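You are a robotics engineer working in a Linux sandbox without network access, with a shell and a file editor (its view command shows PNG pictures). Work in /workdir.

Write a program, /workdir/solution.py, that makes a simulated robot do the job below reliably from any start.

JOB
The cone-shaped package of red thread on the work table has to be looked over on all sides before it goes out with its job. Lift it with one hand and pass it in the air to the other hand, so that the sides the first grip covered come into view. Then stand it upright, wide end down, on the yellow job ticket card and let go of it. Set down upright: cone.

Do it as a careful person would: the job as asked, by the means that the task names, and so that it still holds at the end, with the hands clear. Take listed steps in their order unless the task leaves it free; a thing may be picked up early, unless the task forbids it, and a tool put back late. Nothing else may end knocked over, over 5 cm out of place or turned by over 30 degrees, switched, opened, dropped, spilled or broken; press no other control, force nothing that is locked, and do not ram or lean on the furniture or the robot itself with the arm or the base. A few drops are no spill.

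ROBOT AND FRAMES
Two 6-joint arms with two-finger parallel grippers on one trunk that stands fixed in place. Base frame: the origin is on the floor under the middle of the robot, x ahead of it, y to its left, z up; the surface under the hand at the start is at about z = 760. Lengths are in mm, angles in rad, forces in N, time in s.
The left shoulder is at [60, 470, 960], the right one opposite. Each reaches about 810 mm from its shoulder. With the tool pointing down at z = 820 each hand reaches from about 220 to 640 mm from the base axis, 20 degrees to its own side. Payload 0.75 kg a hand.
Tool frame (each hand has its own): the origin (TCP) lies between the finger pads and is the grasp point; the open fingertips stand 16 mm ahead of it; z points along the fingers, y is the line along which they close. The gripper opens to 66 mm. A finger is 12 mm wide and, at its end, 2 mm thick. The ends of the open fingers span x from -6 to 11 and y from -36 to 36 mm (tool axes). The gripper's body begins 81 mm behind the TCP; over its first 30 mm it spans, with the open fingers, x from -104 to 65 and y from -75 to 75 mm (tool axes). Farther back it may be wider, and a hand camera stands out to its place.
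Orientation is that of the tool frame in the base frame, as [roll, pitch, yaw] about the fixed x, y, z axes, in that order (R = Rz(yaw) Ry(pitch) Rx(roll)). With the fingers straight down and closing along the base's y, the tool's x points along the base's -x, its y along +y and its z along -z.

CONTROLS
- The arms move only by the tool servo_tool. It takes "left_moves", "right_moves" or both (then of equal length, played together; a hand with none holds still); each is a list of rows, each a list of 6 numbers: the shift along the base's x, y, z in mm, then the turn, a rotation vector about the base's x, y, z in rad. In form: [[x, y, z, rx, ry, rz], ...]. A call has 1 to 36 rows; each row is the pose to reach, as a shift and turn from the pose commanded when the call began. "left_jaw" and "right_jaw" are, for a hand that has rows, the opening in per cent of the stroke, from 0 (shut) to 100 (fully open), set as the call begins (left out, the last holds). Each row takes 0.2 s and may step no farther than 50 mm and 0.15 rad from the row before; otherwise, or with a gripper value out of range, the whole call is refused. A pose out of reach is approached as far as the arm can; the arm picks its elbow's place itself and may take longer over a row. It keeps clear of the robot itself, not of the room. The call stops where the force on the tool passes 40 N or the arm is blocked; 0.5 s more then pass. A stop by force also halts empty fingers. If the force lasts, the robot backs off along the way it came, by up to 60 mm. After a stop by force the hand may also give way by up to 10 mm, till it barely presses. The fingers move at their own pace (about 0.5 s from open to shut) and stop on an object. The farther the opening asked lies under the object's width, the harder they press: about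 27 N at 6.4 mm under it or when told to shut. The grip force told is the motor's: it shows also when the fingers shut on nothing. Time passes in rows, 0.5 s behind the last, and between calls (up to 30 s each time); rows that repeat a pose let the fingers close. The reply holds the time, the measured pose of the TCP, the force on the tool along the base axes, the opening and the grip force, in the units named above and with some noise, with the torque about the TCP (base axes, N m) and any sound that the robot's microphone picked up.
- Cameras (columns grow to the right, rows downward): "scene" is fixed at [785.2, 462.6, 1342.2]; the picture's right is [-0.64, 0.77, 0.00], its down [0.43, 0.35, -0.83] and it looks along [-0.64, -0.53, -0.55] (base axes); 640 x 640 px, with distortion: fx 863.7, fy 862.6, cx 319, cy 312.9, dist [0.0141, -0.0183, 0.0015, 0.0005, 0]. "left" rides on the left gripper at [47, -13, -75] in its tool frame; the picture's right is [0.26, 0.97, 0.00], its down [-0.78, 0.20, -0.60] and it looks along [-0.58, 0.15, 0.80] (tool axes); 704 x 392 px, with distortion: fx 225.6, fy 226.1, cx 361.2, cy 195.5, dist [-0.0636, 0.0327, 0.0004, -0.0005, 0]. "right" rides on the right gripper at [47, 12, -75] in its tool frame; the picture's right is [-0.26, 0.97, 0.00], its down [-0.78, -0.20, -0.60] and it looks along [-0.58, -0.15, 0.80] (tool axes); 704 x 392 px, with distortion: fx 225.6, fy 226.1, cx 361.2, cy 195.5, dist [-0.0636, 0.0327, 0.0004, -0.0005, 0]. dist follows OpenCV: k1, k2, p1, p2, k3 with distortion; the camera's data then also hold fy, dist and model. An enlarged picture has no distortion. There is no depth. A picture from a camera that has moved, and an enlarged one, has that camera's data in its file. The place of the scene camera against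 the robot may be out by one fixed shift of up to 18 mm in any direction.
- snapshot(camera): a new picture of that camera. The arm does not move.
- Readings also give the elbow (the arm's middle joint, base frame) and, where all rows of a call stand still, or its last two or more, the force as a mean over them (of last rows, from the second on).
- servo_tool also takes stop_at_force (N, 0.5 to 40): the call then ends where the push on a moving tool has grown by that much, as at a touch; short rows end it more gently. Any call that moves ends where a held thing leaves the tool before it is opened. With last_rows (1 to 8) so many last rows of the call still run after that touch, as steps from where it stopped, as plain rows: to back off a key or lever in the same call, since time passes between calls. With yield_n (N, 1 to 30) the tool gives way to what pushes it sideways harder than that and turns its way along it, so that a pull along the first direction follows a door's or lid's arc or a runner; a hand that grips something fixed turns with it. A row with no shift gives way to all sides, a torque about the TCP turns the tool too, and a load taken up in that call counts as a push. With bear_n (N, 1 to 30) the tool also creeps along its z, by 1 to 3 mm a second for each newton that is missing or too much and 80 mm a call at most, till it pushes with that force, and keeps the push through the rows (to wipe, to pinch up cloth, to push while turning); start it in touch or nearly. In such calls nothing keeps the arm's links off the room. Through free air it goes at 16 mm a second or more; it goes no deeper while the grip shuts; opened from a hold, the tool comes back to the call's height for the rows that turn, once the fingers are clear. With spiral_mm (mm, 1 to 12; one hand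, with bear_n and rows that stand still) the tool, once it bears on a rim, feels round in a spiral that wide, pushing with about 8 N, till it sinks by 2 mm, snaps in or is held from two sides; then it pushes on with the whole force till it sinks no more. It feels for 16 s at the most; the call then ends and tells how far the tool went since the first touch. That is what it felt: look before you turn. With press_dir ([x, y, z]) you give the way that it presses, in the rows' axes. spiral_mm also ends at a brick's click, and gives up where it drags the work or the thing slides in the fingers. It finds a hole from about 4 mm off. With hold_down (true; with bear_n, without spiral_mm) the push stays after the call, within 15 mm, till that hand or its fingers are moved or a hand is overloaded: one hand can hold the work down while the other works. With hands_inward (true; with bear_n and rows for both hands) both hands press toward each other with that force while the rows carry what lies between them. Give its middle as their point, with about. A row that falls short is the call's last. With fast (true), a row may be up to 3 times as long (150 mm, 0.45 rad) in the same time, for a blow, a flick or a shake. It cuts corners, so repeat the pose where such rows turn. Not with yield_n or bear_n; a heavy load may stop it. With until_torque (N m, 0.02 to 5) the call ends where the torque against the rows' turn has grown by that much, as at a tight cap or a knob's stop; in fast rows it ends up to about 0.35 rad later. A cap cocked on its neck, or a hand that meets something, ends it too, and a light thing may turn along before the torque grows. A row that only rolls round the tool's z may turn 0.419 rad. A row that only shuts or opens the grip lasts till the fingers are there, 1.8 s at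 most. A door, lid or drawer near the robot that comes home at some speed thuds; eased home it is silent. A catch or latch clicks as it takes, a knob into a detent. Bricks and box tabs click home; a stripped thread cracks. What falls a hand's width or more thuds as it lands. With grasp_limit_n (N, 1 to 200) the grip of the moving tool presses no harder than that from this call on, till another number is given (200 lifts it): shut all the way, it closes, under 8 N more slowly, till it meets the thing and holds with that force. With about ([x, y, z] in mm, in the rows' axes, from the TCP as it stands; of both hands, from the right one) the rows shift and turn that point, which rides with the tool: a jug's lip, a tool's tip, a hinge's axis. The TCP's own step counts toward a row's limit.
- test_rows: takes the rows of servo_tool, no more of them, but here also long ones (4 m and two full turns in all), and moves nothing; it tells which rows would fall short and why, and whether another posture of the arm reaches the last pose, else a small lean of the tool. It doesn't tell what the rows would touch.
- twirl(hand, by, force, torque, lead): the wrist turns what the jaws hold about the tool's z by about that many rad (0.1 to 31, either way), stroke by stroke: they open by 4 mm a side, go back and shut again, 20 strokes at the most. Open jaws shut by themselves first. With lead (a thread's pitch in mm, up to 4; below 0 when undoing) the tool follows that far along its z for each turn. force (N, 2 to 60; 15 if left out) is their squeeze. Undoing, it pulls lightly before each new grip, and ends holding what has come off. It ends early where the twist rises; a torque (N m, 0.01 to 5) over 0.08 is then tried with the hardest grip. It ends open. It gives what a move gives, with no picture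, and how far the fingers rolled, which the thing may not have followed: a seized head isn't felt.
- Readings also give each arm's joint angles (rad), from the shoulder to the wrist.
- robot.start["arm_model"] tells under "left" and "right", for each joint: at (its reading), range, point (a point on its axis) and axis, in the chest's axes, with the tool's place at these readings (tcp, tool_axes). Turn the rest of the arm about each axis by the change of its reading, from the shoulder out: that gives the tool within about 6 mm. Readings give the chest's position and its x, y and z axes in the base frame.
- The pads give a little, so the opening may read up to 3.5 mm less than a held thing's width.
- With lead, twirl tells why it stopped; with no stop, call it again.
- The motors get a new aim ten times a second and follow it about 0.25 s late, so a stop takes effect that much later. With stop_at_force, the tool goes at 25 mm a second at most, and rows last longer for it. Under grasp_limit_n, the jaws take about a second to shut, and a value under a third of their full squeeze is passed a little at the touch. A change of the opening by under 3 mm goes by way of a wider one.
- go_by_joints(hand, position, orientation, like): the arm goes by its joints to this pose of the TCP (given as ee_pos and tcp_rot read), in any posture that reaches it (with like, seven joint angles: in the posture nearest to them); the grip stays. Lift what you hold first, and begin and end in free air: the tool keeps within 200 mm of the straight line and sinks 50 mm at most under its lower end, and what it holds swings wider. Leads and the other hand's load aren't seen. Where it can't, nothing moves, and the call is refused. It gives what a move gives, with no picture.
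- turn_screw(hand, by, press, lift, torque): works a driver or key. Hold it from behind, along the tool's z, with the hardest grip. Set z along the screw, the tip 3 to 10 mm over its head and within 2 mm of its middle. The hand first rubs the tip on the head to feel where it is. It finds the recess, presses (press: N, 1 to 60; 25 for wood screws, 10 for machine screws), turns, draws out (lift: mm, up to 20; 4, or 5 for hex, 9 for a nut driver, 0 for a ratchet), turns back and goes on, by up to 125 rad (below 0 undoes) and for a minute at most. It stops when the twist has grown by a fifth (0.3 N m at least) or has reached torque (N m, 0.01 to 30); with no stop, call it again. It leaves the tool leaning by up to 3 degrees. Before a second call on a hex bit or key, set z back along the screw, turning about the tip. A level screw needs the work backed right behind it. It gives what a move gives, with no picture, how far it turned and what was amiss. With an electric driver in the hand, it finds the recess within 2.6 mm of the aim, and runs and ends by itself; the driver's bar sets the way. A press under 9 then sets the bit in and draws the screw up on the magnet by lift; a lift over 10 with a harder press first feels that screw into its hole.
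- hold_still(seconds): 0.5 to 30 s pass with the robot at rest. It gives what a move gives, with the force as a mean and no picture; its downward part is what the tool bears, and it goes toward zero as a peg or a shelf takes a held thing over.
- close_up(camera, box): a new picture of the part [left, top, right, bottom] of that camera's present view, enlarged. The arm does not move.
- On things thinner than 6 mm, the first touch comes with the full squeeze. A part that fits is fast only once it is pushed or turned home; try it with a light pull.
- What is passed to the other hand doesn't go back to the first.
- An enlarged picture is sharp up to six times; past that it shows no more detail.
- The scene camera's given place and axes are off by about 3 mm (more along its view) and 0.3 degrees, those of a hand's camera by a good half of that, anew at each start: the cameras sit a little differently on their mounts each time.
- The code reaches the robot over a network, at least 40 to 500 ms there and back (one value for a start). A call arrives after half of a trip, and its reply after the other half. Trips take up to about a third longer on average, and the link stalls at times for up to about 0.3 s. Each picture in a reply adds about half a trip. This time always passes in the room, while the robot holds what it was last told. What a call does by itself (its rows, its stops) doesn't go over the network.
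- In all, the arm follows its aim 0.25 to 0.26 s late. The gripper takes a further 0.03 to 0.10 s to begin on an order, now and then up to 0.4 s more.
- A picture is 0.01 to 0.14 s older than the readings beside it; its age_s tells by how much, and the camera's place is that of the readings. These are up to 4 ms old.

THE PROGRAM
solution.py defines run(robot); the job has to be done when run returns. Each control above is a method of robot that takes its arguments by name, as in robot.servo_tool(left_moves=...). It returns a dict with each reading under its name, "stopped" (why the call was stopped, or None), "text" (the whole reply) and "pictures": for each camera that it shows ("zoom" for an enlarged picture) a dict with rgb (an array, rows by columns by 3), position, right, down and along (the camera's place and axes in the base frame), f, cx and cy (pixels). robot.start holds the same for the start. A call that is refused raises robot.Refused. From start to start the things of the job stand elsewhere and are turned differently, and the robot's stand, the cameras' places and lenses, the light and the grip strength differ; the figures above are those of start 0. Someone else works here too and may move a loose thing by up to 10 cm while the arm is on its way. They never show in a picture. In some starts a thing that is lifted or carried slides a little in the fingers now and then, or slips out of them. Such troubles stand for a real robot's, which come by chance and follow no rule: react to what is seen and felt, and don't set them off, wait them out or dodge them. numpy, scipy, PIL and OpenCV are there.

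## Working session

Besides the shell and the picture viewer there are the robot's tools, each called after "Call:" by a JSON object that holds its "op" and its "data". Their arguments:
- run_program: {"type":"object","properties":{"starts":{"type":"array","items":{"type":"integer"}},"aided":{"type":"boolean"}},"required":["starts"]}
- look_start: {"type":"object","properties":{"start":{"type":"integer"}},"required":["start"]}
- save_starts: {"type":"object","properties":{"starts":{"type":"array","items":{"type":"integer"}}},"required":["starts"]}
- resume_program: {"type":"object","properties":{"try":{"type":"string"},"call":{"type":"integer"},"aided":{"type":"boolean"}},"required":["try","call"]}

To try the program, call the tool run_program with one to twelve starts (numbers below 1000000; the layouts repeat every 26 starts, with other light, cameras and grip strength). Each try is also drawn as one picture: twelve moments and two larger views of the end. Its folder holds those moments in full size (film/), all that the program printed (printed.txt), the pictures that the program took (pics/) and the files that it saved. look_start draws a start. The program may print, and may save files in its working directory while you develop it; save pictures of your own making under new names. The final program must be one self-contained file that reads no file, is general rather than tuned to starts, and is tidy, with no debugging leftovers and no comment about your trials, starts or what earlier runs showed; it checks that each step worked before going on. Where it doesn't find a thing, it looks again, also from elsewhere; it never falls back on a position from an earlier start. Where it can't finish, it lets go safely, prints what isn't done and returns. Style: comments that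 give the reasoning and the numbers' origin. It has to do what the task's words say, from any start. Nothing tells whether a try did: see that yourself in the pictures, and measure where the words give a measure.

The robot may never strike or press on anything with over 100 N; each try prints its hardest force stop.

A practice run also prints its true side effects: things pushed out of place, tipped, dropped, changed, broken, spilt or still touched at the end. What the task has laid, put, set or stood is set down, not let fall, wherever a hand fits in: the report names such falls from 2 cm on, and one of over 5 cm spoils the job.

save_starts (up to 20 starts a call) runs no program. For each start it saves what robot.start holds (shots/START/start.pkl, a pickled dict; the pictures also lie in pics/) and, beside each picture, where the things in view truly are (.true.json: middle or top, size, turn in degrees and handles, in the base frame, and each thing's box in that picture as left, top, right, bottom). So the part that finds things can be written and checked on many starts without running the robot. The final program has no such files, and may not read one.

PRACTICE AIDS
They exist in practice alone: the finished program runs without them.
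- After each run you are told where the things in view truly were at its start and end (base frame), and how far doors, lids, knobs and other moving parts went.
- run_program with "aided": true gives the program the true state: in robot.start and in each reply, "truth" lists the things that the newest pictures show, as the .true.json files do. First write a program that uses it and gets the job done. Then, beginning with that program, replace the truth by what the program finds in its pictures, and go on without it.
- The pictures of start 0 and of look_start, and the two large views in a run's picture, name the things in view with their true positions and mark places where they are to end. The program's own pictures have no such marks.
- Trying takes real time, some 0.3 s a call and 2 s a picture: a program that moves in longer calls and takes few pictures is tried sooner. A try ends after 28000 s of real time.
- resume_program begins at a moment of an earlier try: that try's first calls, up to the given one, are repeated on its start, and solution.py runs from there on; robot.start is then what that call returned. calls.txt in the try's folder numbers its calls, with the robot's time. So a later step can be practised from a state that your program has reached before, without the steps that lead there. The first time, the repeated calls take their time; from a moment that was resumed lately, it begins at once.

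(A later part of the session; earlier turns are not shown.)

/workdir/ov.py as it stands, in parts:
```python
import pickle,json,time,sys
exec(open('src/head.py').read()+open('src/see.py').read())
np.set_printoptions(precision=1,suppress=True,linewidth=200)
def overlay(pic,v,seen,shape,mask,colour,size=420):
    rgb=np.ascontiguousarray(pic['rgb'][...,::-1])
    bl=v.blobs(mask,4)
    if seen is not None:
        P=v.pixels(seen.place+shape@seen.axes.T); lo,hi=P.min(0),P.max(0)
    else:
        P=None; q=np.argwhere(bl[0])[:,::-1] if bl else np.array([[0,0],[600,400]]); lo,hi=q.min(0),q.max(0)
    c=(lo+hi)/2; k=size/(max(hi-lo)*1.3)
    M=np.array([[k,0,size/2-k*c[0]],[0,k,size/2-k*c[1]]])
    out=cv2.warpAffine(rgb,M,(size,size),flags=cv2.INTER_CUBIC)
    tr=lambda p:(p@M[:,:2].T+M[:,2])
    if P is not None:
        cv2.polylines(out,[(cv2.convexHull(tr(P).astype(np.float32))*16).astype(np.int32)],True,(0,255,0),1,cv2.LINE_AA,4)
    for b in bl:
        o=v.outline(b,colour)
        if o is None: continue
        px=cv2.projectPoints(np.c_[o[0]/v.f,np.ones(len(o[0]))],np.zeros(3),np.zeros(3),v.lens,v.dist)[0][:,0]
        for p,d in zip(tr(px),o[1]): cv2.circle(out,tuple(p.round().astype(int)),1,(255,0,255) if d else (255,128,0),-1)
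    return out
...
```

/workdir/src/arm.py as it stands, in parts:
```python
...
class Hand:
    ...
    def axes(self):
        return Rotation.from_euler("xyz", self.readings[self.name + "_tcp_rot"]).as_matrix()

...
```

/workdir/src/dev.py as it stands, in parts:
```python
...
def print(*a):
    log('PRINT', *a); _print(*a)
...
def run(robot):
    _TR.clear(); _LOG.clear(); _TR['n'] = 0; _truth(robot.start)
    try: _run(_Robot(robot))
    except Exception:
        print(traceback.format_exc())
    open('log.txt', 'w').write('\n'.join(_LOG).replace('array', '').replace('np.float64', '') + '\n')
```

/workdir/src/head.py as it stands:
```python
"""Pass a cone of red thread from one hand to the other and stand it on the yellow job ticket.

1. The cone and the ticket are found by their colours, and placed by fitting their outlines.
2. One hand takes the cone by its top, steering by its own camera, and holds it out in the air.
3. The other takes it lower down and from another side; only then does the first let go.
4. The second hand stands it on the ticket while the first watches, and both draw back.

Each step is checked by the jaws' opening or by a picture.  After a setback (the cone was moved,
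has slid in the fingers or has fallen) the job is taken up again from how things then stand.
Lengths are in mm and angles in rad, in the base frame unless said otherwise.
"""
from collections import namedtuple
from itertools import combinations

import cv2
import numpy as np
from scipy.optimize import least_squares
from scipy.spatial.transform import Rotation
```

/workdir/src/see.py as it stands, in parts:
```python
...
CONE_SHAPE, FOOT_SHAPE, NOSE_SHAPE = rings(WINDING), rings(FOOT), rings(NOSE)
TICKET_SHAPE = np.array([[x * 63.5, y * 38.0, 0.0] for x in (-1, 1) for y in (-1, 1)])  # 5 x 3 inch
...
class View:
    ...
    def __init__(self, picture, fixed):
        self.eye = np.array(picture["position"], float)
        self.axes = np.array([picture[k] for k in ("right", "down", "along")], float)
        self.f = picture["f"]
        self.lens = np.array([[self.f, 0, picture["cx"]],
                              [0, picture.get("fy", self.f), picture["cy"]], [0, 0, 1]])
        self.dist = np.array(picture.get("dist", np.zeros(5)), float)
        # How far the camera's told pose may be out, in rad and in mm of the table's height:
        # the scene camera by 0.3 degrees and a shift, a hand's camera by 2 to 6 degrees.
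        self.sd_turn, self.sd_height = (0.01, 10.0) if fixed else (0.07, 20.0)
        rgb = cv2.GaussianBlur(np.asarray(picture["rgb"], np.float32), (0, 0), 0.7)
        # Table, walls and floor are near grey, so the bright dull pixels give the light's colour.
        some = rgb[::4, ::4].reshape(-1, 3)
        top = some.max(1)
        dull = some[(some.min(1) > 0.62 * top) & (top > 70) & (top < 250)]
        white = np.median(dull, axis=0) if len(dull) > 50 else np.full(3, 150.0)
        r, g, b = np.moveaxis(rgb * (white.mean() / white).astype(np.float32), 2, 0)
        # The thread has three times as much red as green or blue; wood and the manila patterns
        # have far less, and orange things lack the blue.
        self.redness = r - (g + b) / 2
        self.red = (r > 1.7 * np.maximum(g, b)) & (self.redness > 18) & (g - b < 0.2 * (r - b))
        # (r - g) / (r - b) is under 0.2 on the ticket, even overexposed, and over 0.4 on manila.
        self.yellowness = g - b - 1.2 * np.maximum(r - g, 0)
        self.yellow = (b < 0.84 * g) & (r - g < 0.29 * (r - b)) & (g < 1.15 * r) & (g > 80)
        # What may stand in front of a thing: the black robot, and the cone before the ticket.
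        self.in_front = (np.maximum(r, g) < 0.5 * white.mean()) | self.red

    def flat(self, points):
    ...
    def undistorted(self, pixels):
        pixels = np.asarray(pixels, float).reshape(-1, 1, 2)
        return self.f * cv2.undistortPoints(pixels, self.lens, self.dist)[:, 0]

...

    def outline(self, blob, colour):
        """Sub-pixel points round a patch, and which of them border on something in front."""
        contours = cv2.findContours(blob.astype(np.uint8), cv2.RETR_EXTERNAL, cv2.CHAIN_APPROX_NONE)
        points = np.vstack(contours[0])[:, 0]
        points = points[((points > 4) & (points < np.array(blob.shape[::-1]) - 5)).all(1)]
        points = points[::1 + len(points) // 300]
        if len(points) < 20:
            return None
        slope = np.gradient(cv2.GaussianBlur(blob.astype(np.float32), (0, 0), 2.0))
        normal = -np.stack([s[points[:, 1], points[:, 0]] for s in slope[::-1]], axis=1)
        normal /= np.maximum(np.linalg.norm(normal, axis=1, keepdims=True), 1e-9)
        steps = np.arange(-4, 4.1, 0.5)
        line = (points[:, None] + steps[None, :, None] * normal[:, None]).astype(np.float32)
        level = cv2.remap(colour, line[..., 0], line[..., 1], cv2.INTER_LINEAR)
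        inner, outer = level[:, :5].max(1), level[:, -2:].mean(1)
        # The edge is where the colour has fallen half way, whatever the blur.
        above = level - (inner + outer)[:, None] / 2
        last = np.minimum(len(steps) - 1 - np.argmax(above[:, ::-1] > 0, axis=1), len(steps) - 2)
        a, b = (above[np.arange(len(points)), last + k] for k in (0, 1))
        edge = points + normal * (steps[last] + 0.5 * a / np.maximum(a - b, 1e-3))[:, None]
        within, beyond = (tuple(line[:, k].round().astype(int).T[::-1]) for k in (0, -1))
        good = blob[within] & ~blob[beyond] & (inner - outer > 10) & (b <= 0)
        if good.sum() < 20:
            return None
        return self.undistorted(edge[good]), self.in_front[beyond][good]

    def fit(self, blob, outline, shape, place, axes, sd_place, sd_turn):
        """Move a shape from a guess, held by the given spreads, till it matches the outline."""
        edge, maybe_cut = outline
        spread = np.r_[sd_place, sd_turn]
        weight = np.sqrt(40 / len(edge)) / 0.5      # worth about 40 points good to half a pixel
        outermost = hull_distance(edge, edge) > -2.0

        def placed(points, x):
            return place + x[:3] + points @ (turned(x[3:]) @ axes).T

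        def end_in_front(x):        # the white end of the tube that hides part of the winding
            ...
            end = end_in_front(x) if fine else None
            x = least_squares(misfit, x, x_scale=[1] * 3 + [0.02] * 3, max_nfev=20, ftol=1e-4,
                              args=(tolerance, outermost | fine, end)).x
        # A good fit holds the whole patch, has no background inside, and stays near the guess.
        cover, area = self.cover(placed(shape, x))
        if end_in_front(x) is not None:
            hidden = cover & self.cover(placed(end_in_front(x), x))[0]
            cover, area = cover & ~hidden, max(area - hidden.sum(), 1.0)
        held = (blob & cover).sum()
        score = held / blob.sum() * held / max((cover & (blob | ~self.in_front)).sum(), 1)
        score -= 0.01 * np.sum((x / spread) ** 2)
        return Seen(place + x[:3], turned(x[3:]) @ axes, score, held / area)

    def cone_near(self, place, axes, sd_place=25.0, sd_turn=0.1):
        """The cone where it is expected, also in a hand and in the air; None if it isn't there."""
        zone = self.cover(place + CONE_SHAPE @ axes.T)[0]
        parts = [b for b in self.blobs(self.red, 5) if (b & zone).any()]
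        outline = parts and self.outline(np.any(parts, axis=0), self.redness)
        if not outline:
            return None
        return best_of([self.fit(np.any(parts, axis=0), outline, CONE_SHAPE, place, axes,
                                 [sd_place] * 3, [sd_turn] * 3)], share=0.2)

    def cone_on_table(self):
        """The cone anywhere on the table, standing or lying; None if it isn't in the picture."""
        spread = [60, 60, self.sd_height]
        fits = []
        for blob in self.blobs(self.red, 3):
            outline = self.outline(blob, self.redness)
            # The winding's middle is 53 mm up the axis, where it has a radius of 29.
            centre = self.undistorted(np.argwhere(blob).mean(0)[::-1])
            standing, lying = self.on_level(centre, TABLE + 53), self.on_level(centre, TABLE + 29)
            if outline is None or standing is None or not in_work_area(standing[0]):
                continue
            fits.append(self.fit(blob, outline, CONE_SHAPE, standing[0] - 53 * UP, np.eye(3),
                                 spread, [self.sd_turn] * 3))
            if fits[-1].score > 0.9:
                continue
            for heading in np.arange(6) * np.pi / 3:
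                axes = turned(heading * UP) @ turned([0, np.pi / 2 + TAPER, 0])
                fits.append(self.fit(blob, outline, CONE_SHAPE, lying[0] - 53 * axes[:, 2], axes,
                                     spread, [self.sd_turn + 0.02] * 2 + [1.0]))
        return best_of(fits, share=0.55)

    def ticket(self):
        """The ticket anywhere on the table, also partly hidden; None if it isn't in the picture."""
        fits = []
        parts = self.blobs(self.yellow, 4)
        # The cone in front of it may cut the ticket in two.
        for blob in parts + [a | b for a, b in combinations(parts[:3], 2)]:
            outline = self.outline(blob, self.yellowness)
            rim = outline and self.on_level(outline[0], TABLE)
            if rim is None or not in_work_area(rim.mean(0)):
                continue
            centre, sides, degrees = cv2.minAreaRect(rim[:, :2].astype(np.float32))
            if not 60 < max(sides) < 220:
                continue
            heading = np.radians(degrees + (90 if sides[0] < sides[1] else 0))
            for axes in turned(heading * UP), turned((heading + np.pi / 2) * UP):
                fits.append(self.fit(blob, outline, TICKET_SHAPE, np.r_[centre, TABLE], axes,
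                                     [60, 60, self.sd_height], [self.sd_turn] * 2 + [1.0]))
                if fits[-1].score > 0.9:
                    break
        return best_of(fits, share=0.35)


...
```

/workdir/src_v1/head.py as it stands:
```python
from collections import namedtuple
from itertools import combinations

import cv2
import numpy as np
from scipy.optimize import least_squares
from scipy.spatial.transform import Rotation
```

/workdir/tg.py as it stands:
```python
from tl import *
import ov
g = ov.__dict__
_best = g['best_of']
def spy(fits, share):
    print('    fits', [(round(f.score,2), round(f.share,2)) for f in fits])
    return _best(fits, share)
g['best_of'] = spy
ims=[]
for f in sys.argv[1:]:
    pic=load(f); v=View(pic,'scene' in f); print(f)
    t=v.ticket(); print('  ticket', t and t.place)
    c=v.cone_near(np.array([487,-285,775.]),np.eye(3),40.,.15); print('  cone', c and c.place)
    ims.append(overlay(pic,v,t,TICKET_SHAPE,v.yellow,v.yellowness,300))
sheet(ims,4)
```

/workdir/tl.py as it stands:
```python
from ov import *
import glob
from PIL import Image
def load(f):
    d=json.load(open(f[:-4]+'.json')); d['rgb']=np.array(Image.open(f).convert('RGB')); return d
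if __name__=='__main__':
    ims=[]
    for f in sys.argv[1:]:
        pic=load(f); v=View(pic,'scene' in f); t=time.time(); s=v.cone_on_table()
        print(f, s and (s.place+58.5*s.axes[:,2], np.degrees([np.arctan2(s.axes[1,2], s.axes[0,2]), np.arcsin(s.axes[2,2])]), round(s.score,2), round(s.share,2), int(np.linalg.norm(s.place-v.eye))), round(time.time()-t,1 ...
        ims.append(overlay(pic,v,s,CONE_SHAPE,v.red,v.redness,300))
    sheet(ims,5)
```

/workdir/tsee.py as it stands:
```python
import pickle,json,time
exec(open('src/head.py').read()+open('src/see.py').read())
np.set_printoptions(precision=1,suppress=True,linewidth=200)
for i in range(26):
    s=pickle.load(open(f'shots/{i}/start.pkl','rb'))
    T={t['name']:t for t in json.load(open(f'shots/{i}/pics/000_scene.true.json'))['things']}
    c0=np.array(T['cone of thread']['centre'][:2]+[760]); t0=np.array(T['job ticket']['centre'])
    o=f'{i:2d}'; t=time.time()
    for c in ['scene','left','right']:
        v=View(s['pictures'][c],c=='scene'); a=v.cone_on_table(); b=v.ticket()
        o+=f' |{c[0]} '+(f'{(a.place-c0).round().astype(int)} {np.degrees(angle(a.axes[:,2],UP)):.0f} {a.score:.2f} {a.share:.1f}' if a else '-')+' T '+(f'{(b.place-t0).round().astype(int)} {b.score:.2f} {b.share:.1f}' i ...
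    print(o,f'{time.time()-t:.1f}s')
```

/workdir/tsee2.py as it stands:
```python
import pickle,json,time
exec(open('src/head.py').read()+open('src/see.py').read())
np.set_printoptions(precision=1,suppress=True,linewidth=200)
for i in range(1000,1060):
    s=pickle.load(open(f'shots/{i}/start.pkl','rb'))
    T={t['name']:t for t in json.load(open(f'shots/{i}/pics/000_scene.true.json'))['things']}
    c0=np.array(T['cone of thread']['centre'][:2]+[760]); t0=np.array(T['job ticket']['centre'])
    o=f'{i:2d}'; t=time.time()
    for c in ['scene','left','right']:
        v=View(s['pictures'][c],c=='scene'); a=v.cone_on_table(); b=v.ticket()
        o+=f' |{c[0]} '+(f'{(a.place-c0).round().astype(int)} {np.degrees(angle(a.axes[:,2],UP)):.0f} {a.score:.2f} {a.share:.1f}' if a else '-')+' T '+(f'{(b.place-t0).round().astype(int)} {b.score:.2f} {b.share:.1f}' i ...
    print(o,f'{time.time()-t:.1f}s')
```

View /workdir/pics/m.png

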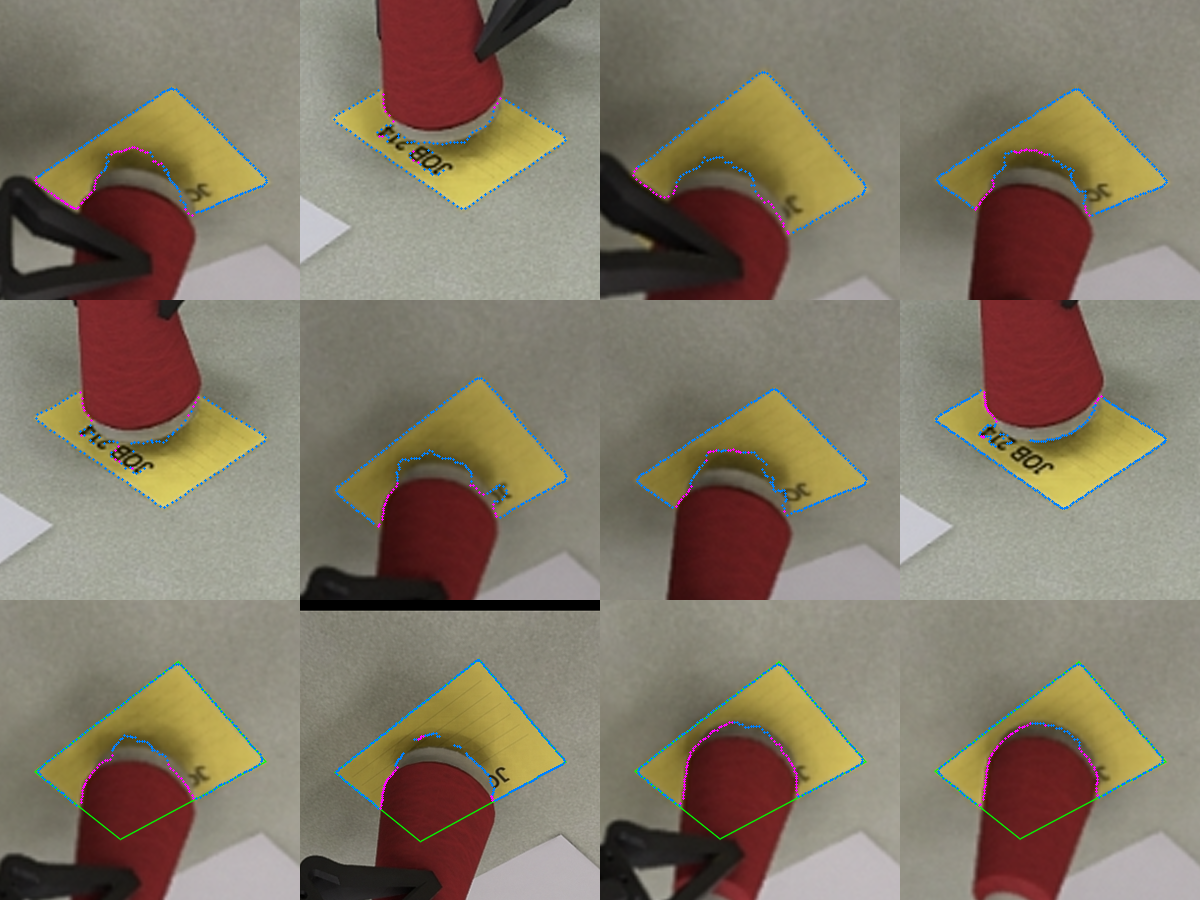

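```bash
cd /workdir && cp src/see.py /tmp/see_old.py && python3 - <<'E'
s=open('src/see.py').read()
s=s.replace('''        # What may stand in front of a thing: the black robot, and the cone before the ticket.
        self.in_front = (np.maximum(r, g) < 0.5 * white.mean()) | self.red
''','''        # The black robot may stand in front of either thing, and the cone in front of the ticket:
        # with its white foot and its shadow, which reach half its radius beyond the red.
        self.before_cone = (np.maximum(r, g) < 0.5 * white.mean()) | self.red
        depth, distance = (cv2.distanceTransform(mask.astype(np.uint8), cv2.DIST_L2, 3)
                           for mask in (self.red, ~self.red))
        self.before_ticket = self.before_cone | (distance < depth.max() / 2)
''')
s=s.replace('''    def outline(self, blob, colour):
        """Sub-pixel points round a patch, and which of them border on something in front."""
''','''    def outline(self, blob, colour, in_front):
        """Sub-pixel points round a patch, which of them border on something that may be in front,
        and the mask of all that is plainly not the thing."""
''')
s=s.replace("return self.undistorted(edge[good]), self.in_front[beyond][good]","return self.undistorted(edge[good]), in_front[beyond][good], ~blob & ~in_front")
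s=s.replace("edge, maybe_cut = outline","edge, maybe_cut, background = outline")
s=s.replace("held / max((cover & (blob | ~self.in_front)).sum(), 1)","held / max(held + (cover & background).sum(), 1)")
s=s.replace("self.outline(np.any(parts, axis=0), self.redness)","self.outline(np.any(parts, axis=0), self.redness, self.before_cone)")
s=s.replace("self.outline(blob, self.redness)","self.outline(blob, self.redness, self.before_cone)")
s=s.replace("self.outline(blob, self.yellowness)","self.outline(blob, self.yellowness, self.before_ticket)")
open('src/see.py','w').write(s)
s=open('ov.py').read()
s=s.replace("o=v.outline(b,colour)","o=v.outline(b,colour,v.before_ticket if shape is TICKET_SHAPE else v.before_cone)")
open('ov.py','w').write(s)
E
cat > tg2.py <<'E'
import glob,json,sys,os
from PIL import Image
from multiprocessing import Pool
def mk(f):
    g={}; exec(open('src/head.py').read()+open(f).read(),g); g['best_of']=lambda fits,share:[f for f in fits]; return g
O,N=mk('/tmp/see_old.py'),mk('src/see.py')
import numpy as np
def load(f):
    d=json.load(open(f[:-4]+'.json')); d['rgb']=np.array(Image.open(f).convert('RGB')); return d
files=[]
for d in sorted(glob.glob('runs/024_*')+glob.glob('runs/014_*')+glob.glob('runs/020_*')+glob.glob('runs/018_*')):
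    ps=sorted(glob.glob(d+'/pics/*.png'))
    for a,b in zip(ps,ps[1:]):
        if 'zoom' in b: files+=[a,b]
files+=[f'runs/024_start37/pics/{k}.png' for k in '055_left,056_scene,058_left,124_left,125_scene,127_left,197_left,198_scene'.split(',')]
def one(f):
    p=load(f); r=[]
    for g in O,N:
        fits=g['View'](p,'scene' in f).ticket()
        r.append(sorted(fits,key=lambda f:-f.score-0.1*f.share))
    if not r[0] or not r[1]: return f,None
    b=r[1][0]
    wrong=[x.score for x in r[1] if np.linalg.norm(x.place-b.place)>4 or abs(x.axes[:,0]@b.axes[:,0])<0.98]
    return f,(r[0][0].score,b.score,b.share,np.linalg.norm(b.place-r[0][0].place),max(wrong,default=-9))
with Pool(os.cpu_count()) as P: R=P.map(one,files)
print(len(R),[f for f,r in R if r is None])
R=[(f,r) for f,r in R if r]
A=np.array([r for f,r in R])
print('pct 0,1,5,50,95,100'); print(np.percentile(A,[0,1,5,50,95,100],axis=0).round(2))
for k,sg in ((1,1),(3,-1),(4,-1)):
    print(k)
    for i in np.argsort(sg*A[:,k])[:8]: print('  ',R[i][0],A[i].round(2))
E
nproc; time OMP_NUM_THREADS=1 python3 tg2.py
```

```text
2
266 []
pct 0,1,5,50,95,100
[[ 0.77  0.88  0.38  0.   -9.  ]
 [ 0.78  0.9   0.42  0.   -9.  ]
 [ 0.82  0.92  0.48  0.   -9.  ]
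 [ 0.88  0.96  0.61  0.03 -9.  ]
 [ 0.97  0.99  1.01  0.49  0.49]
 [ 0.99  0.99  1.03  6.96  0.95]]
1
   runs/018_start18/pics/169_left.png [0.81 0.88 0.42 0.44 0.63]
   runs/024_start37/pics/058_left.png [0.78 0.89 0.54 0.01 0.4 ]
   runs/024_start37/pics/055_left.png [0.79 0.89 0.68 0.04 0.3 ]
   runs/024_start37/pics/197_left.png [ 0.77  0.9   0.67  0.01 -9.  ]
   runs/024_start42/pics/050_right.png [0.82 0.91 0.61 0.02 0.05]
   runs/024_start37/pics/056_scene.png [ 0.78  0.91  0.6   0.02 -9.  ]
   runs/024_start36/pics/046_left.png [0.84 0.91 0.59 0.   0.22]
   runs/024_start41/pics/061_left.png [0.83 0.91 0.53 0.51 0.3 ]
3
   runs/020_start4/pics/152_left.png [ 0.85  0.92  0.38  6.96 -9.  ]
   runs/014_start30/pics/067_left.png [ 0.87  0.97  0.52  2.76 -9.  ]
   runs/024_start36/pics/053_zoom.png [ 0.9   0.98  0.45  2.46 -9.  ]
   runs/018_start18/pics/163_zoom.png [ 0.86  0.96  0.62  2.14 -9.  ]
   runs/020_start4/pics/153_zoom.png [ 0.88  0.97  0.42  1.54 -9.  ]
   runs/020_start2/pics/108_left.png [ 0.85  0.94  0.51  1.43 -9.  ]
   runs/020_start4/pics/159_left.png [ 0.84  0.94  0.39  1.4  -9.  ]
   runs/020_start2/pics/100_left.png [ 0.82  0.93  0.5   0.9  -0.06]
4
   runs/018_start18/pics/170_zoom.png [0.87 0.96 0.45 0.1  0.95]
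   runs/014_start30/pics/054_zoom.png [0.89 0.97 0.7  0.11 0.88]
   runs/014_start30/pics/051_zoom.png [0.88 0.96 0.79 0.08 0.73]
   runs/014_start27/pics/050_left.png [0.84 0.94 0.73 0.02 0.7 ]
   runs/018_start18/pics/169_left.png [0.81 0.88 0.42 0.44 0.63]
   runs/024_start43/pics/057_left.png [0.9  0.95 0.47 0.33 0.62]
   runs/014_start28/pics/078_zoom.png [0.88 0.96 0.52 0.28 0.58]
   runs/014_start28/pics/070_zoom.png [0.88 0.96 0.53 0.26 0.58]
real	0m17.451s
user	0m30.214s
sys	0m1.697s
```

```bash
cd /workdir && python3 tg.py runs/018_start18/pics/{169_left,170_zoom}.png runs/014_start30/pics/{054_zoom,067_left}.png runs/020_start4/pics/{152_left,153_zoom,159_left}.png runs/024_start36/pics/053_zoom.png 2>&1 | sed 's/np.float64//g' | grep -v cone
```

```text
runs/018_start18/pics/169_left.png
    fits [((0.88), (0.42)), ((0.63), (0.58))]
  ticket [506.9 -85.6 762.7]
runs/018_start18/pics/170_zoom.png
    fits [((0.95), (0.43)), ((0.96), (0.45))]
  ticket [514.4 -89.  752.5]
runs/014_start30/pics/054_zoom.png
    fits [((0.97), (0.7)), ((0.68), (0.12)), ((0.88), (0.33))]
  ticket [455.2 -59.8 740.7]
runs/014_start30/pics/067_left.png
    fits [((0.97), (0.52))]
  ticket [456.3 -58.6 743.2]
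runs/020_start4/pics/152_left.png
    fits [((0.92), (0.38))]
  ticket [453.3 -54.  741. ]
runs/020_start4/pics/153_zoom.png
    fits [((0.97), (0.42))]
  ticket [457.3 -59.1 740.1]
runs/020_start4/pics/159_left.png
    fits [((0.94), (0.39))]
  ticket [454.3 -54.7 740.8]
runs/024_start36/pics/053_zoom.png
    fits [((0.98), (0.45)), ((0.98), (0.45))]
  ticket [548.9 -12.8 762.8]
```

View /workdir/pics/m.png

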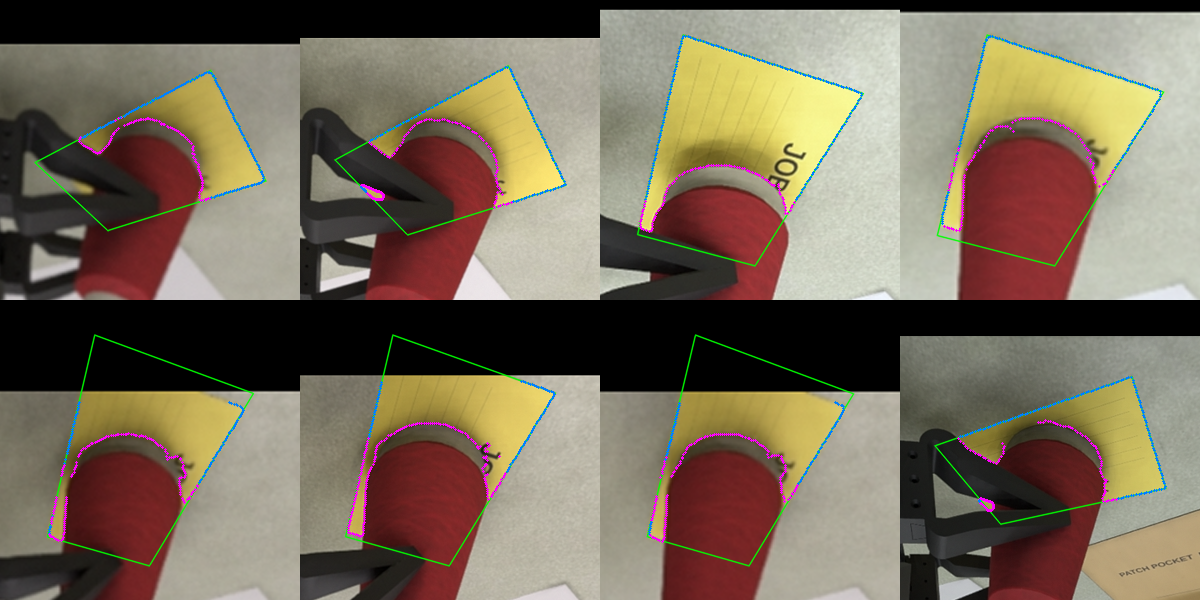

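```bash
cd /workdir && cp /tmp/see_old.py src/see.py && sed -i 's/o=v.outline(b,colour,.*$/o=v.outline(b,colour)/' ov.py && python3 - <<'E'
s=open('src/see.py').read()
s=s.replace('''        self.in_front = (np.maximum(r, g) < 0.5 * white.mean()) | self.red
''','''        self.in_front = (np.maximum(r, g) < 0.5 * white.mean()) | self.red
        # The cone's white foot and its shadow reach about half its radius beyond the red.
        depth, distance = (cv2.distanceTransform(mask.astype(np.uint8), cv2.DIST_L2, 3)
                           for mask in (self.red, ~self.red))
        self.beside_cone = distance < depth.max() / 2
''')
s=s.replace('''        held = (blob & cover).sum()
        score = held / blob.sum() * held / max((cover & (blob | ~self.in_front)).sum(), 1)
''','''        excused = self.in_front if shape is CONE_SHAPE else self.in_front | self.beside_cone
        held = (blob & cover).sum()
        score = held / blob.sum() * held / max((cover & (blob | ~excused)).sum(), 1)
''')
open('src/see.py','w').write(s)
E
OMP_NUM_THREADS=1 python3 tg2.py; (OMP_NUM_THREADS=1 python3 tsee.py > /tmp/a.txt &  OMP_NUM_THREADS=1 python3 tsee2.py > /tmp/b.txt; wait); cat /tmp/a.txt; cut -c1-190 /tmp/b.txt | head -70
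```

```text
266 []
pct 0,1,5,50,95,100
[[ 0.77  0.89  0.4   0.   -9.  ]
 [ 0.78  0.9   0.42  0.   -9.  ]
 [ 0.82  0.93  0.48  0.   -9.  ]
 [ 0.88  0.96  0.61  0.   -9.  ]
 [ 0.97  0.99  1.01  0.    0.51]
 [ 0.99  0.99  1.03  2.74  0.95]]
1
   runs/024_start37/pics/058_left.png [0.78 0.89 0.54 0.   0.39]
   runs/018_start18/pics/169_left.png [0.81 0.89 0.43 0.   0.63]
   runs/024_start37/pics/055_left.png [0.79 0.89 0.68 0.   0.3 ]
   runs/024_start37/pics/197_left.png [ 0.77  0.9   0.67  0.   -9.  ]
   runs/024_start41/pics/061_left.png [0.83 0.91 0.53 0.   0.3 ]
   runs/024_start42/pics/050_right.png [0.82 0.91 0.61 0.   0.05]
   runs/024_start37/pics/056_scene.png [ 0.78  0.91  0.6   0.   -9.  ]
   runs/024_start36/pics/046_left.png [0.84 0.91 0.59 0.   0.21]
3
   runs/024_start36/pics/053_zoom.png [ 0.9   0.98  0.45  2.74 -9.  ]
   runs/024_start42/pics/062_right.png [ 0.87  0.96  0.52  0.   -9.  ]
   runs/024_start42/pics/063_zoom.png [ 0.92  0.98  0.52  0.   -9.  ]
   runs/024_start43/pics/048_left.png [ 0.97  0.98  1.02  0.   -9.  ]
   runs/024_start43/pics/049_zoom.png [ 0.98  0.98  1.    0.   -9.  ]
   runs/024_start43/pics/051_left.png [ 0.89  0.95  0.6   0.   -9.  ]
   runs/024_start43/pics/052_zoom.png [ 0.91  0.98  0.62  0.   -9.  ]
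   runs/024_start43/pics/057_left.png [0.9  0.96 0.47 0.   0.62]
4
   runs/018_start18/pics/170_zoom.png [0.87 0.96 0.45 0.   0.95]
   runs/014_start30/pics/054_zoom.png [0.89 0.97 0.7  0.   0.88]
   runs/014_start30/pics/051_zoom.png [0.88 0.96 0.79 0.   0.73]
   runs/014_start27/pics/050_left.png [0.84 0.93 0.73 0.   0.7 ]
   runs/018_start18/pics/169_left.png [0.81 0.89 0.43 0.   0.63]
   runs/024_start43/pics/057_left.png [0.9  0.96 0.47 0.   0.62]
   runs/014_start28/pics/078_zoom.png [0.88 0.96 0.52 0.   0.58]
   runs/014_start28/pics/070_zoom.png [0.88 0.96 0.53 0.   0.58]
 0 |s [ 7 -2  2] 0 0.96 1.0 T [10  0  7] 0.98 1.0 |l [  8  16 -13] 2 0.95 0.8 T [  9  17 -14] 0.95 0.8 |r [5 7 7] 3 0.94 0.6 T [-2  7  6] 0.98 1.0 0.2s
 1 |s [ 2 -2  1] 0 0.92 1.0 T [-4 -5  7] 0.98 1.0 |l - T - |r - T [-2  7  5] 0.97 0.7 0.2s
 2 |s [-8 -5  3] 1 0.95 1.0 T [-7 -5  5] 0.98 1.0 |l [ -2 -16  -3] 5 0.90 0.7 T [ 10 -17  17] 0.96 0.7 |r - T [  6 -15  -2] 0.97 1.0 0.2s
 3 |s [1 6 2] 0 0.95 1.0 T [3 6 6] 0.97 1.0 |l - T - |r [  0  -2 -11] 1 0.93 1.0 T [ 3 -3 -5] 0.98 0.9 0.3s
 4 |s [-7  8 -2] 0 0.95 1.0 T [-7  2  2] 0.98 1.0 |l [-22  13  -3] 5 0.88 0.9 T [-27  12 -12] 0.95 1.0 |r [ 8 -1 -3] 1 0.95 0.9 T [-7 -7 -2] 0.95 1.0 0.8s
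 5 |s [-12  -7  -1] 0 0.96 1.0 T [-11  -6   1] 0.97 1.0 |l [-1 -4 -2] 1 0.88 0.9 T [-10  -8   1] 0.97 0.7 |r [  8  -4 -13] 4 0.93 1.0 T [13 -1  3] 0.96 1.0 0.6s
 6 |s [-10  10  -8] 0 0.92 1.0 T [-3  3  3] 0.98 1.0 |l [ -7 -22   4] 4 0.92 1.0 T [-11 -21  12] 0.95 0.9 |r [-10  -1  -7] 1 0.96 0.8 T [-7 -1 -5] 0.98 0.9 0.2s
 7 |s [-6 18 -5] 0 0.93 1.0 T [-3  7  4] 0.99 1.0 |l [  4 -26 -13] 3 0.88 0.9 T [-14 -25   9] 0.96 0.6 |r - T [ -9 -39  -2] 0.97 1.0 0.6s
 8 |s [7 9 5] 0 0.95 1.0 T [8 5 8] 0.97 1.0 |l [11 -2 -1] 2 0.90 0.9 T [ 6 -2  0] 0.98 0.8 |r - T [-13  -5  -4] 0.97 1.0 0.5s
 9 |s [ 7  2 -3] 0 0.93 1.0 T [10 -1  1] 0.97 1.0 |l [-11 -12   3] 3 0.92 1.0 T - |r [ 18 -14 -17] 4 0.92 1.0 T [ 14 -17   1] 0.96 1.0 0.3s
10 |s [ 1 -2 -2] 0 0.95 1.0 T [4 2 3] 0.97 1.0 |l - T - |r - T [6 8 4] 0.97 0.9 0.5s
11 |s [ -1 -13   2] 0 0.95 1.0 T [  2 -10   7] 0.97 1.0 |l [  3 -21  -1] 2 0.90 0.9 T [ -6 -29   7] 0.96 0.5 |r - T [ -5 -19  -8] 0.96 1.0 0.5s
12 |s [-11   4  -4] 0 0.95 0.9 T [-10   5  -1] 0.97 1.0 |l [14 15 -2] 3 0.89 0.9 T [24 12 -9] 0.96 0.7 |r - T [12  8  1] 0.98 1.0 0.9s
13 |s [-16  15  -5] 0 0.93 1.0 T [-13   7   3] 0.97 1.0 |l [ -1   5 -12] 2 0.88 0.9 T [ 7  3 -1] 0.97 0.8 |r - T [-20  13  -2] 0.96 1.0 0.5s
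14 |s [ 6 -3 -1] 0 0.95 1.0 T [ 7 -2  1] 0.99 1.0 |l [-27 -16 -10] 5 0.88 0.9 T [-41 -17   1] 0.96 1.0 |r - T [-12  -6  -6] 0.97 1.0 0.5s
15 |s [ 2  7 -2] 0 0.93 1.0 T [6 6 4] 0.98 1.0 |l [-20  -6  -5] 6 0.92 1.0 T [-6  0  4] 0.96 0.9 |r - T [11 -2  9] 0.97 1.0 0.5s
16 |s [ 7  8 -5] 0 0.93 1.0 T [ 1  7 -1] 0.98 1.0 |l - T [-1 -3  1] 0.96 0.9 |r - T [-7 -8 -8] 0.96 0.5 0.6s
17 |s [-18  11 -10] 0 0.88 0.9 T [-8  7  3] 0.96 1.0 |l - T - |r - T [  0 -12   3] 0.96 1.0 0.4s
18 |s [-4 -8  2] 0 0.95 1.0 T [  1 -11   7] 0.98 1.0 |l [10 15 -7] 4 0.89 0.9 T [ -5  11 -13] 0.96 0.8 |r - T [-11  15   1] 0.97 1.0 0.6s
19 |s [-4 -8  1] 0 0.95 1.0 T [-2 -6  6] 0.96 1.0 |l [ -9 -11 -15] 3 0.88 0.9 T - |r - T [ 0 -4 -6] 0.99 1.0 0.5s
20 |s [ 6 -5  6] 0 0.96 1.0 T [ 8 -3  9] 0.97 1.0 |l - T - |r [ -5  11 -14] 6 0.92 0.7 T - 0.2s
21 |s [ 6 -5  3] 0 0.94 1.0 T [ 7 -5  3] 0.97 1.0 |l [ -5 -29  -8] 4 0.87 0.9 T - |r - T [17 14 11] 0.95 1.0 0.5s
22 |s [ 5 10 -2] 0 0.94 1.0 T [ 7 11  3] 0.99 1.0 |l [19 15 -5] 3 0.93 0.8 T - |r [ -9  -6 -12] 3 0.93 1.0 T [-10 -10 -11] 0.93 0.5 0.2s
23 |s [-8 -3 -3] 0 0.95 1.0 T [-3 -8  3] 0.99 1.0 |l [10  0  1] 3 0.94 0.7 T [13  0 -1] 0.98 0.6 |r [-4  1  4] 4 0.95 1.0 T [-10  -1  -2] 0.97 0.8 0.2s
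24 |s [-15  -3  -4] 0 0.91 0.9 T [-11   0   9] 0.98 1.0 |l [12  7 -5] 2 0.90 0.9 T [-17   8 -14] 0.97 1.0 |r [-19  15   9] 3 0.95 0.8 T [-15  13  -3] 0.98 1.0 0.3s
25 |s [ -9 -14   2] 1 0.92 1.0 T [ -5 -12  11] 0.96 1.0 |l [10 -2  3] 2 0.91 1.0 T [20 -2 11] 0.98 0.8 |r [ 2 -8 -2] 4 0.93 1.0 T [-15  -8  -1] 0.97 1.0 0.3s
1000 |s [-9 15  2] 0 0.95 1.0 T [-10   8   5] 0.98 1.0 |l [10  8 -4] 2 0.94 0.7 T - |r - T [11  8 -1] 0.96 1.0 0.5s
1001 |s [-1 13 -4] 0 0.94 1.0 T [ 2 10 -1] 0.99 1.0 |l [-3  2 -6] 2 0.91 0.9 T [7 0 2] 0.97 0.9 |r - T [-18  11  -1] 0.97 1.0 0.7s
1002 |s [ 4  4 -1] 0 0.95 1.0 T [6 1 2] 0.98 1.0 |l [-28 -17   0] 5 0.93 0.9 T [-38 -18   9] 0.95 1.0 |r - T [-9 -8 -5] 0.98 1.0 0.2s
1003 |s [ 2 -9  0] 0 0.95 1.0 T [ 5 -6  5] 0.97 1.0 |l [-29  -5 -17] 6 0.88 0.9 T [-21   0  -5] 0.95 0.9 |r [ 7 -2 -1] 2 0.95 0.9 T [11 -2  3] 0.98 0.8 0.5s
1004 |s [12  7  4] 0 0.96 1.0 T [12  7  4] 0.98 0.9 |l - T [-1 -2  0] 0.97 0.9 |r - T - 0.4s
1005 |s [-1 13 -2] 0 0.92 1.0 T [1 6 5] 0.99 1.0 |l [  1 -22 -15] 3 0.89 0.9 T [-35 -16   1] 0.97 0.9 |r - T [-2 -8  1] 0.97 1.0 0.5s
1006 |s [-4 -4 -7] 0 0.92 1.0 T [  1 -10   5] 0.98 1.0 |l [ 10  17 -13] 4 0.90 0.9 T [ -5  15 -14] 0.95 1.0 |r [ 4 19 10] 3 0.95 0.8 T [-4 14  0] 0.97 1.0 0.2s
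1007 |s [ 1 -4 -6] 0 0.94 1.0 T [ 4  0 -3] 0.96 1.0 |l [ -5  -8 -11] 3 0.91 1.0 T - |r [ 2  2 -9] 1 0.94 0.9 T [ 0 -2 -4] 0.95 1.0 0.2s
1008 |s [ 4  8 -8] 0 0.96 1.0 T [ 9  3 -3] 0.98 1.0 |l [ -4   1 -12] 2 0.91 0.8 T - |r - T [10 13  9] 0.96 1.0 0.1s
1009 |s [-5 -5 -2] 0 0.95 1.0 T [-3 -3 -1] 0.97 1.0 |l [  1 -21   3] 4 0.92 1.0 T [ -8 -23  20] 0.94 0.5 |r - T [15  6  5] 0.97 0.9 0.1s
1010 |s [ 1 -6 -4] 0 0.93 1.0 T [ 5 -9  3] 0.98 1.0 |l [15 18 -1] 4 0.89 0.9 T - |r [ -4 -11 -16] 3 0.94 0.8 T [ -7 -15 -10] 0.96 1.0 0.6s
1011 |s [ 1 -6  2] 0 0.95 1.0 T [ 9 -7  9] 0.96 1.0 |l - T - |r [-11   3  -4] 4 0.94 0.7 T [-18   0  -8] 0.96 1.0 0.3s
1012 |s [-12   3   1] 0 0.94 1.0 T [-9  0  6] 0.97 1.0 |l [5 8 2] 3 0.92 1.0 T - |r [-16  13   4] 3 0.95 0.7 T [-14  10  -6] 0.96 1.0 0.6s
1013 |s [ 2 -5  1] 0 0.94 1.0 T [ 1 -6  0] 0.97 1.0 |l [ 9 -6 -1] 2 0.89 0.9 T [ 21 -13   3] 0.96 0.5 |r [ 3 -7 -1] 5 0.94 0.9 T [-14  -6  -2] 0.97 1.0 0.6s
1014 |s [ 9 -1 -1] 0 0.96 1.0 T [12 -2  4] 0.99 1.0 |l [  4  15 -11] 2 0.91 1.0 T [  7  14 -16] 0.92 0.5 |r - T [-4  7  8] 0.97 0.8 0.2s
1015 |s [-19 -12 -14] 0 0.89 1.0 T [-6  4  0] 0.97 1.0 |l - T - |r - T [0 5 0] 0.96 0.8 0.7s
1016 |s [-17  -2   0] 0 0.95 1.0 T [-14  -4   4] 0.99 1.0 |l [ -4 -13  -3] 5 0.91 0.9 T [  8 -14  19] 0.96 0.6 |r - T [  5 -18   5] 0.97 1.0 0.1s
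1017 |s [ 0 17 -1] 0 0.95 1.0 T [ 3 15  3] 0.98 1.0 |l - T - |r [ 1  1 -9] 2 0.94 0.8 T [ 1 -1  1] 0.97 1.0 0.2s
1018 |s [-7  2 -4] 0 0.96 1.0 T [-5  5  0] 0.98 1.0 |l [-12  26 -17] 6 0.86 0.9 T [-24  24 -21] 0.95 0.5 |r [10 -2 -4] 1 0.95 0.8 T [-5 -8 -2] 0.97 1.0 0.5s
1019 |s [-1 -8 -1] 0 0.96 1.0 T [-1 -6  0] 0.98 1.0 |l [-2 -5  0] 1 0.90 0.9 T [-11 -10   4] 0.98 0.7 |r [12 -4 -7] 4 0.94 1.0 T [16 -2  6] 0.98 1.0 0.5s
1020 |s [ 8  7 -8] 0 0.95 1.0 T [ 9  4 -3] 0.99 1.0 |l [ -9 -29   1] 3 0.93 0.7 T [-15 -27  16] 0.98 0.7 |r - T [-6  4 -3] 0.98 1.0 0.2s
1021 |s [-13  17   1] 0 0.94 1.0 T [-6  8 11] 0.97 1.0 |l - T - |r - T [ -6 -43  -5] 0.96 1.0 0.1s
1022 |s [ -1  -6 -11] 0 0.93 1.0 T [  2 -12  -5] 0.98 1.0 |l [12 -1 -1] 2 0.89 0.9 T [ 8 -1  1] 0.98 0.5 |r [-14  -4  -2] 2 0.95 0.6 T [-12  -5  -1] 0.98 1.0 0.5s
1023 |s [ 0 -4 -4] 0 0.94 1.0 T [ 2 -6 -1] 0.98 1.0 |l [ -7 -13   3] 3 0.91 1.0 T [-5 -9 10] 0.98 0.5 |r [ 14 -14 -14] 4 0.95 0.9 T [ 11 -17  -1] 0.98 1.0 0.3s
1024 |s [-2  8 -1] 0 0.96 1.0 T [2 8 3] 0.97 1.0 |l [ -3 -10  -4] 2 0.94 0.9 T - |r - T [ 0  6 12] 0.97 1.0 0.1s
1025 |s [ 5  7 -7] 0 0.92 1.0 T [ 4 -6  1] 0.98 1.0 |l [  4 -16  -2] 2 0.88 0.9 T [ -7 -19  10] 0.98 1.0 |r [  1 -24 -29] 4 0.90 1.0 T [  3 -27  -1] 0.97 1.0 0.9s
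1026 |s [-6 14 -7] 0 0.93 1.0 T [-4 10  0] 0.99 1.0 |l [14 12 -4] 2 0.91 0.9 T [ 20  13 -10] 0.95 0.6 |r - T [16  7  1] 0.98 1.0 0.1s
1027 |s [3 7 2] 0 0.95 1.0 T [5 6 6] 0.99 1.0 |l [ 2  2 -9] 1 0.93 1.0 T [13  1 -2] 0.96 1.0 |r - T [-18   8  -1] 0.97 1.0 0.5s
1028 |s [ 8 -2 -1] 0 0.95 1.0 T [12 -4  5] 0.99 1.0 |l [-31 -12 -20] 6 0.86 0.9 T [-50  -9   0] 0.95 0.5 |r [-8 -2  0] 2 0.95 0.6 T [-13  -3  -2] 0.98 1.0 0.5s
1029 |s [-9 -7 -4] 0 0.95 1.0 T [-7 -7 -2] 0.99 1.0 |l [-16 -16  -2] 6 0.90 1.0 T [ -4 -13   8] 0.95 1.0 |r - T [15 -6 -4] 0.98 1.0 0.8s
1030 |s [-4 10  5] 0 0.96 0.9 T [-1  9  9] 0.97 1.0 |l - T [-4 -4  1] 0.97 0.8 |r [ -5 -19  -6] 3 0.94 0.8 T [ -5 -19  -6] 0.98 1.0 0.2s
1031 |s [-16   6 -10] 0 0.89 0.9 T [-9  1  5] 0.95 1.0 |l - T - |r - T [-3 -8  2] 0.98 1.0 0.4s
1032 |s [-8 14 -2] 0 0.94 1.0 T [-8  8  2] 0.99 1.0 |l [ 20  14 -12] 4 0.86 0.9 T - |r - T - 0.6s
1033 |s [-10 -13  -2] 0 0.94 1.0 T [-4 -8  4] 0.96 1.0 |l [-10 -13 -15] 3 0.87 0.9 T - |r - T [  3  -1 -14] 0.97 1.0 0.8s
1034 |s [ 6 -6 -1] 0 0.96 1.0 T [ 8 -3  2] 0.98 1.0 |l [ -7   1 -12] 2 0.89 0.9 T - |r [-11  -1  -7] 3 0.95 0.7 T - 0.5s
1035 |s [ 0 -9  1] 0 0.93 1.0 T [ 2 -8  3] 0.97 1.0 |l [ -1 -27  -2] 3 0.91 1.0 T [-12 -30  18] 0.96 0.8 |r [ 8 11  1] 4 0.93 1.0 T [20  9 11] 0.96 1.0 0.2s
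1036 |s [-8 -5 -2] 0 0.95 1.0 T [-5 -2  2] 0.99 1.0 |l [ 34  21 -16] 3 0.86 0.9 T - |r [ -7  -7 -15] 3 0.93 1.0 T [ -9 -11 -13] 0.96 0.8 0.6s
1037 |s [-11  -8  -6] 0 0.94 1.0 T [-9 -9 -2] 0.99 1.0 |l [16  1 -1] 3 0.88 0.9 T - |r [-16   2  -3] 4 0.94 0.8 T [-21  -1  -7] 0.97 0.9 0.6s
1038 |s [8 6 8] 0 0.91 0.8 T [ 8  8 11] 0.96 1.0 |l [ 6 12 -2] 3 0.91 1.0 T - |r [-20  18   4] 3 0.96 0.6 T [-17  15  -6] 0.96 1.0 0.5s
1039 |s [  4 -15  -4] 0 0.96 1.0 T [ -2 -11   3] 0.99 1.0 |l [10 -1 -2] 1 0.91 0.9 T [21 -5  4] 0.96 0.6 |r - T [-17 -17  -9] 0.96 1.0 0.2s
1040 |s [-8 -2 -4] 0 0.95 1.0 T [-13   0   0] 0.98 1.0 |l [ 6 12 -7] 2 0.93 1.0 T [  8  11 -13] 0.93 0.6 |r - T [-1  6  5] 0.96 0.8 0.2s
1041 |s [-10 -16  -6] 0 0.88 0.9 T [ -4 -11   7] 0.95 1.0 |l - T - |r - T [ 0 10  2] 0.97 1.0 0.4s
1042 |s [11  7  1] 0 0.95 1.0 T [11  5  2] 0.99 1.0 |l [ -9 -10   1] 5 0.92 1.0 T [  7 -13  17] 0.95 0.5 |r - T [  7 -16  -1] 0.97 1.0 0.2s
1043 |s [ 5  7 -4] 0 0.94 1.0 T [7 3 0] 0.98 1.0 |l [-10 -16  -9] 3 0.88 0.9 T - |r [-4 -5 -5] 1 0.95 1.0 T [-1 -5  1] 0.96 0.8 0.5s
1044 |s [-19  -1  -7] 0 0.94 1.0 T [-10  -6   1] 0.96 1.0 |l [-18  16   3] 5 0.90 0.9 T [-23  14  -7] 0.97 1.0 |r [11 -3  1] 1 0.94 1.0 T [-3 -7  1] 0.96 1.0 0.7s
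1045 |s [-5  2 -7] 0 0.95 1.0 T [-3  5 -4] 0.98 1.0 |l [-3 -4  0] 1 0.90 0.9 T [-11  -8   2] 0.97 0.7 |r [  7  -3 -11] 4 0.94 0.9 T [11 -1  6] 0.95 0.9 0.2s
1046 |s [-10   9  -1] 0 0.95 1.0 T [-7  7  3] 0.98 1.0 |l [ -5 -24   4] 4 0.93 0.7 T [-10 -22  15] 0.98 0.8 |r - T [-7  2 -5] 0.97 1.0 0.3s
1047 |s [-10  20 -15] 0 0.90 1.0 T [-3 13 -1] 0.97 1.0 |l - T - |r - T [ -5 -42  -7] 0.96 1.0 0.8s
1048 |s [9 6 6] 0 0.96 0.9 T [12  6  9] 0.98 1.0 |l [18 -7 -4] 2 0.86 0.9 T [12 -7  1] 0.97 0.5 |r [-14  -3  -5] 3 0.96 0.8 T [-12  -5  -2] 0.98 1.0 0.6s
1049 |s [-2 13  1] 0 0.95 1.0 T [3 6 8] 0.97 1.0 |l [ -7 -19  -9] 3 0.91 0.9 T - |r - T [ 14 -22   7] 0.97 1.0 0.4s
1050 |s [  3 -11   0] 0 0.95 1.0 T [  4 -10   1] 0.99 1.0 |l [ -4  -9 -10] 2 0.89 0.9 T [-8 -9  0] 0.96 0.5 |r - T [6 5 7] 0.97 0.6 0.8s
1051 |s [-2 22 -5] 0 0.93 1.0 T [ 2 14  1] 0.99 1.0 |l [  4 -16  -3] 3 0.86 0.9 T [  0 -40 -10] 0.96 0.8 |r - T [ -8 -16  -7] 0.98 1.0 0.6s
1052 |s [ 10 -11   1] 0 0.94 1.0 T [ 7 -6  9] 0.96 1.0 |l [13 16  0] 2 0.90 1.0 T [20 11 -6] 0.97 1.0 |r - T [13  5 -4] 0.98 1.0 0.8s
1053 |s [ 5 13 -2] 0 0.94 1.0 T [6 8 4] 0.98 1.0 |l [-8  5 -6] 2 0.89 0.9 T [ 4  0 -1] 0.96 0.7 |r - T [-21  11  -6] 0.98 1.0 0.5s
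1054 |s [  2 -11   2] 0 0.96 1.0 T [ 3 -8  6] 0.98 1.0 |l [-22  -9  -1] 5 0.92 0.8 T [-30 -11   8] 0.94 0.9 |r - T [-10  -7  -8] 0.97 1.0 0.4s
1055 |s [ 8 -3 -1] 0 0.94 1.0 T [10 -5  1] 0.98 1.0 |l [-17 -11  -3] 6 0.93 0.9 T [-4 -6  6] 0.95 1.0 |r [ 8 -2 -4] 2 0.96 0.8 T [ 8 -4  4] 0.97 1.0 0.2s
1056 |s [ 5  3 -1] 0 0.94 1.0 T [6 3 2] 0.99 1.0 |l - T [-1 -3  3] 0.97 0.9 |r [ -7 -12 -10] 2 0.94 0.7 T [ -8 -12  -5] 0.97 0.6 0.5s
1057 |s [  4   5 -12] 0 0.91 1.0 T [ 7 -6 -1] 0.98 1.0 |l - T - |r - T [ -1 -10   0] 0.98 1.0 0.1s
1058 |s [ 1 -4 -2] 0 0.95 1.0 T [ 1 -2  0] 0.99 1.0 |l [  7  18 -10] 4 0.90 0.9 T [ -6  13 -17] 0.97 0.9 |r [ 8 17 14] 3 0.94 0.9 T [ 0 13  3] 0.98 0.8 0.2s
1059 |s [  1 -11   1] 0 0.94 1.0 T [ 4 -9  6] 0.96 1.0 |l [-9 -9 -9] 3 0.91 1.0 T - |r [ 0  6 -4] 1 0.96 0.6 T [-2  1 -2] 0.95 1.0 0.2s
```

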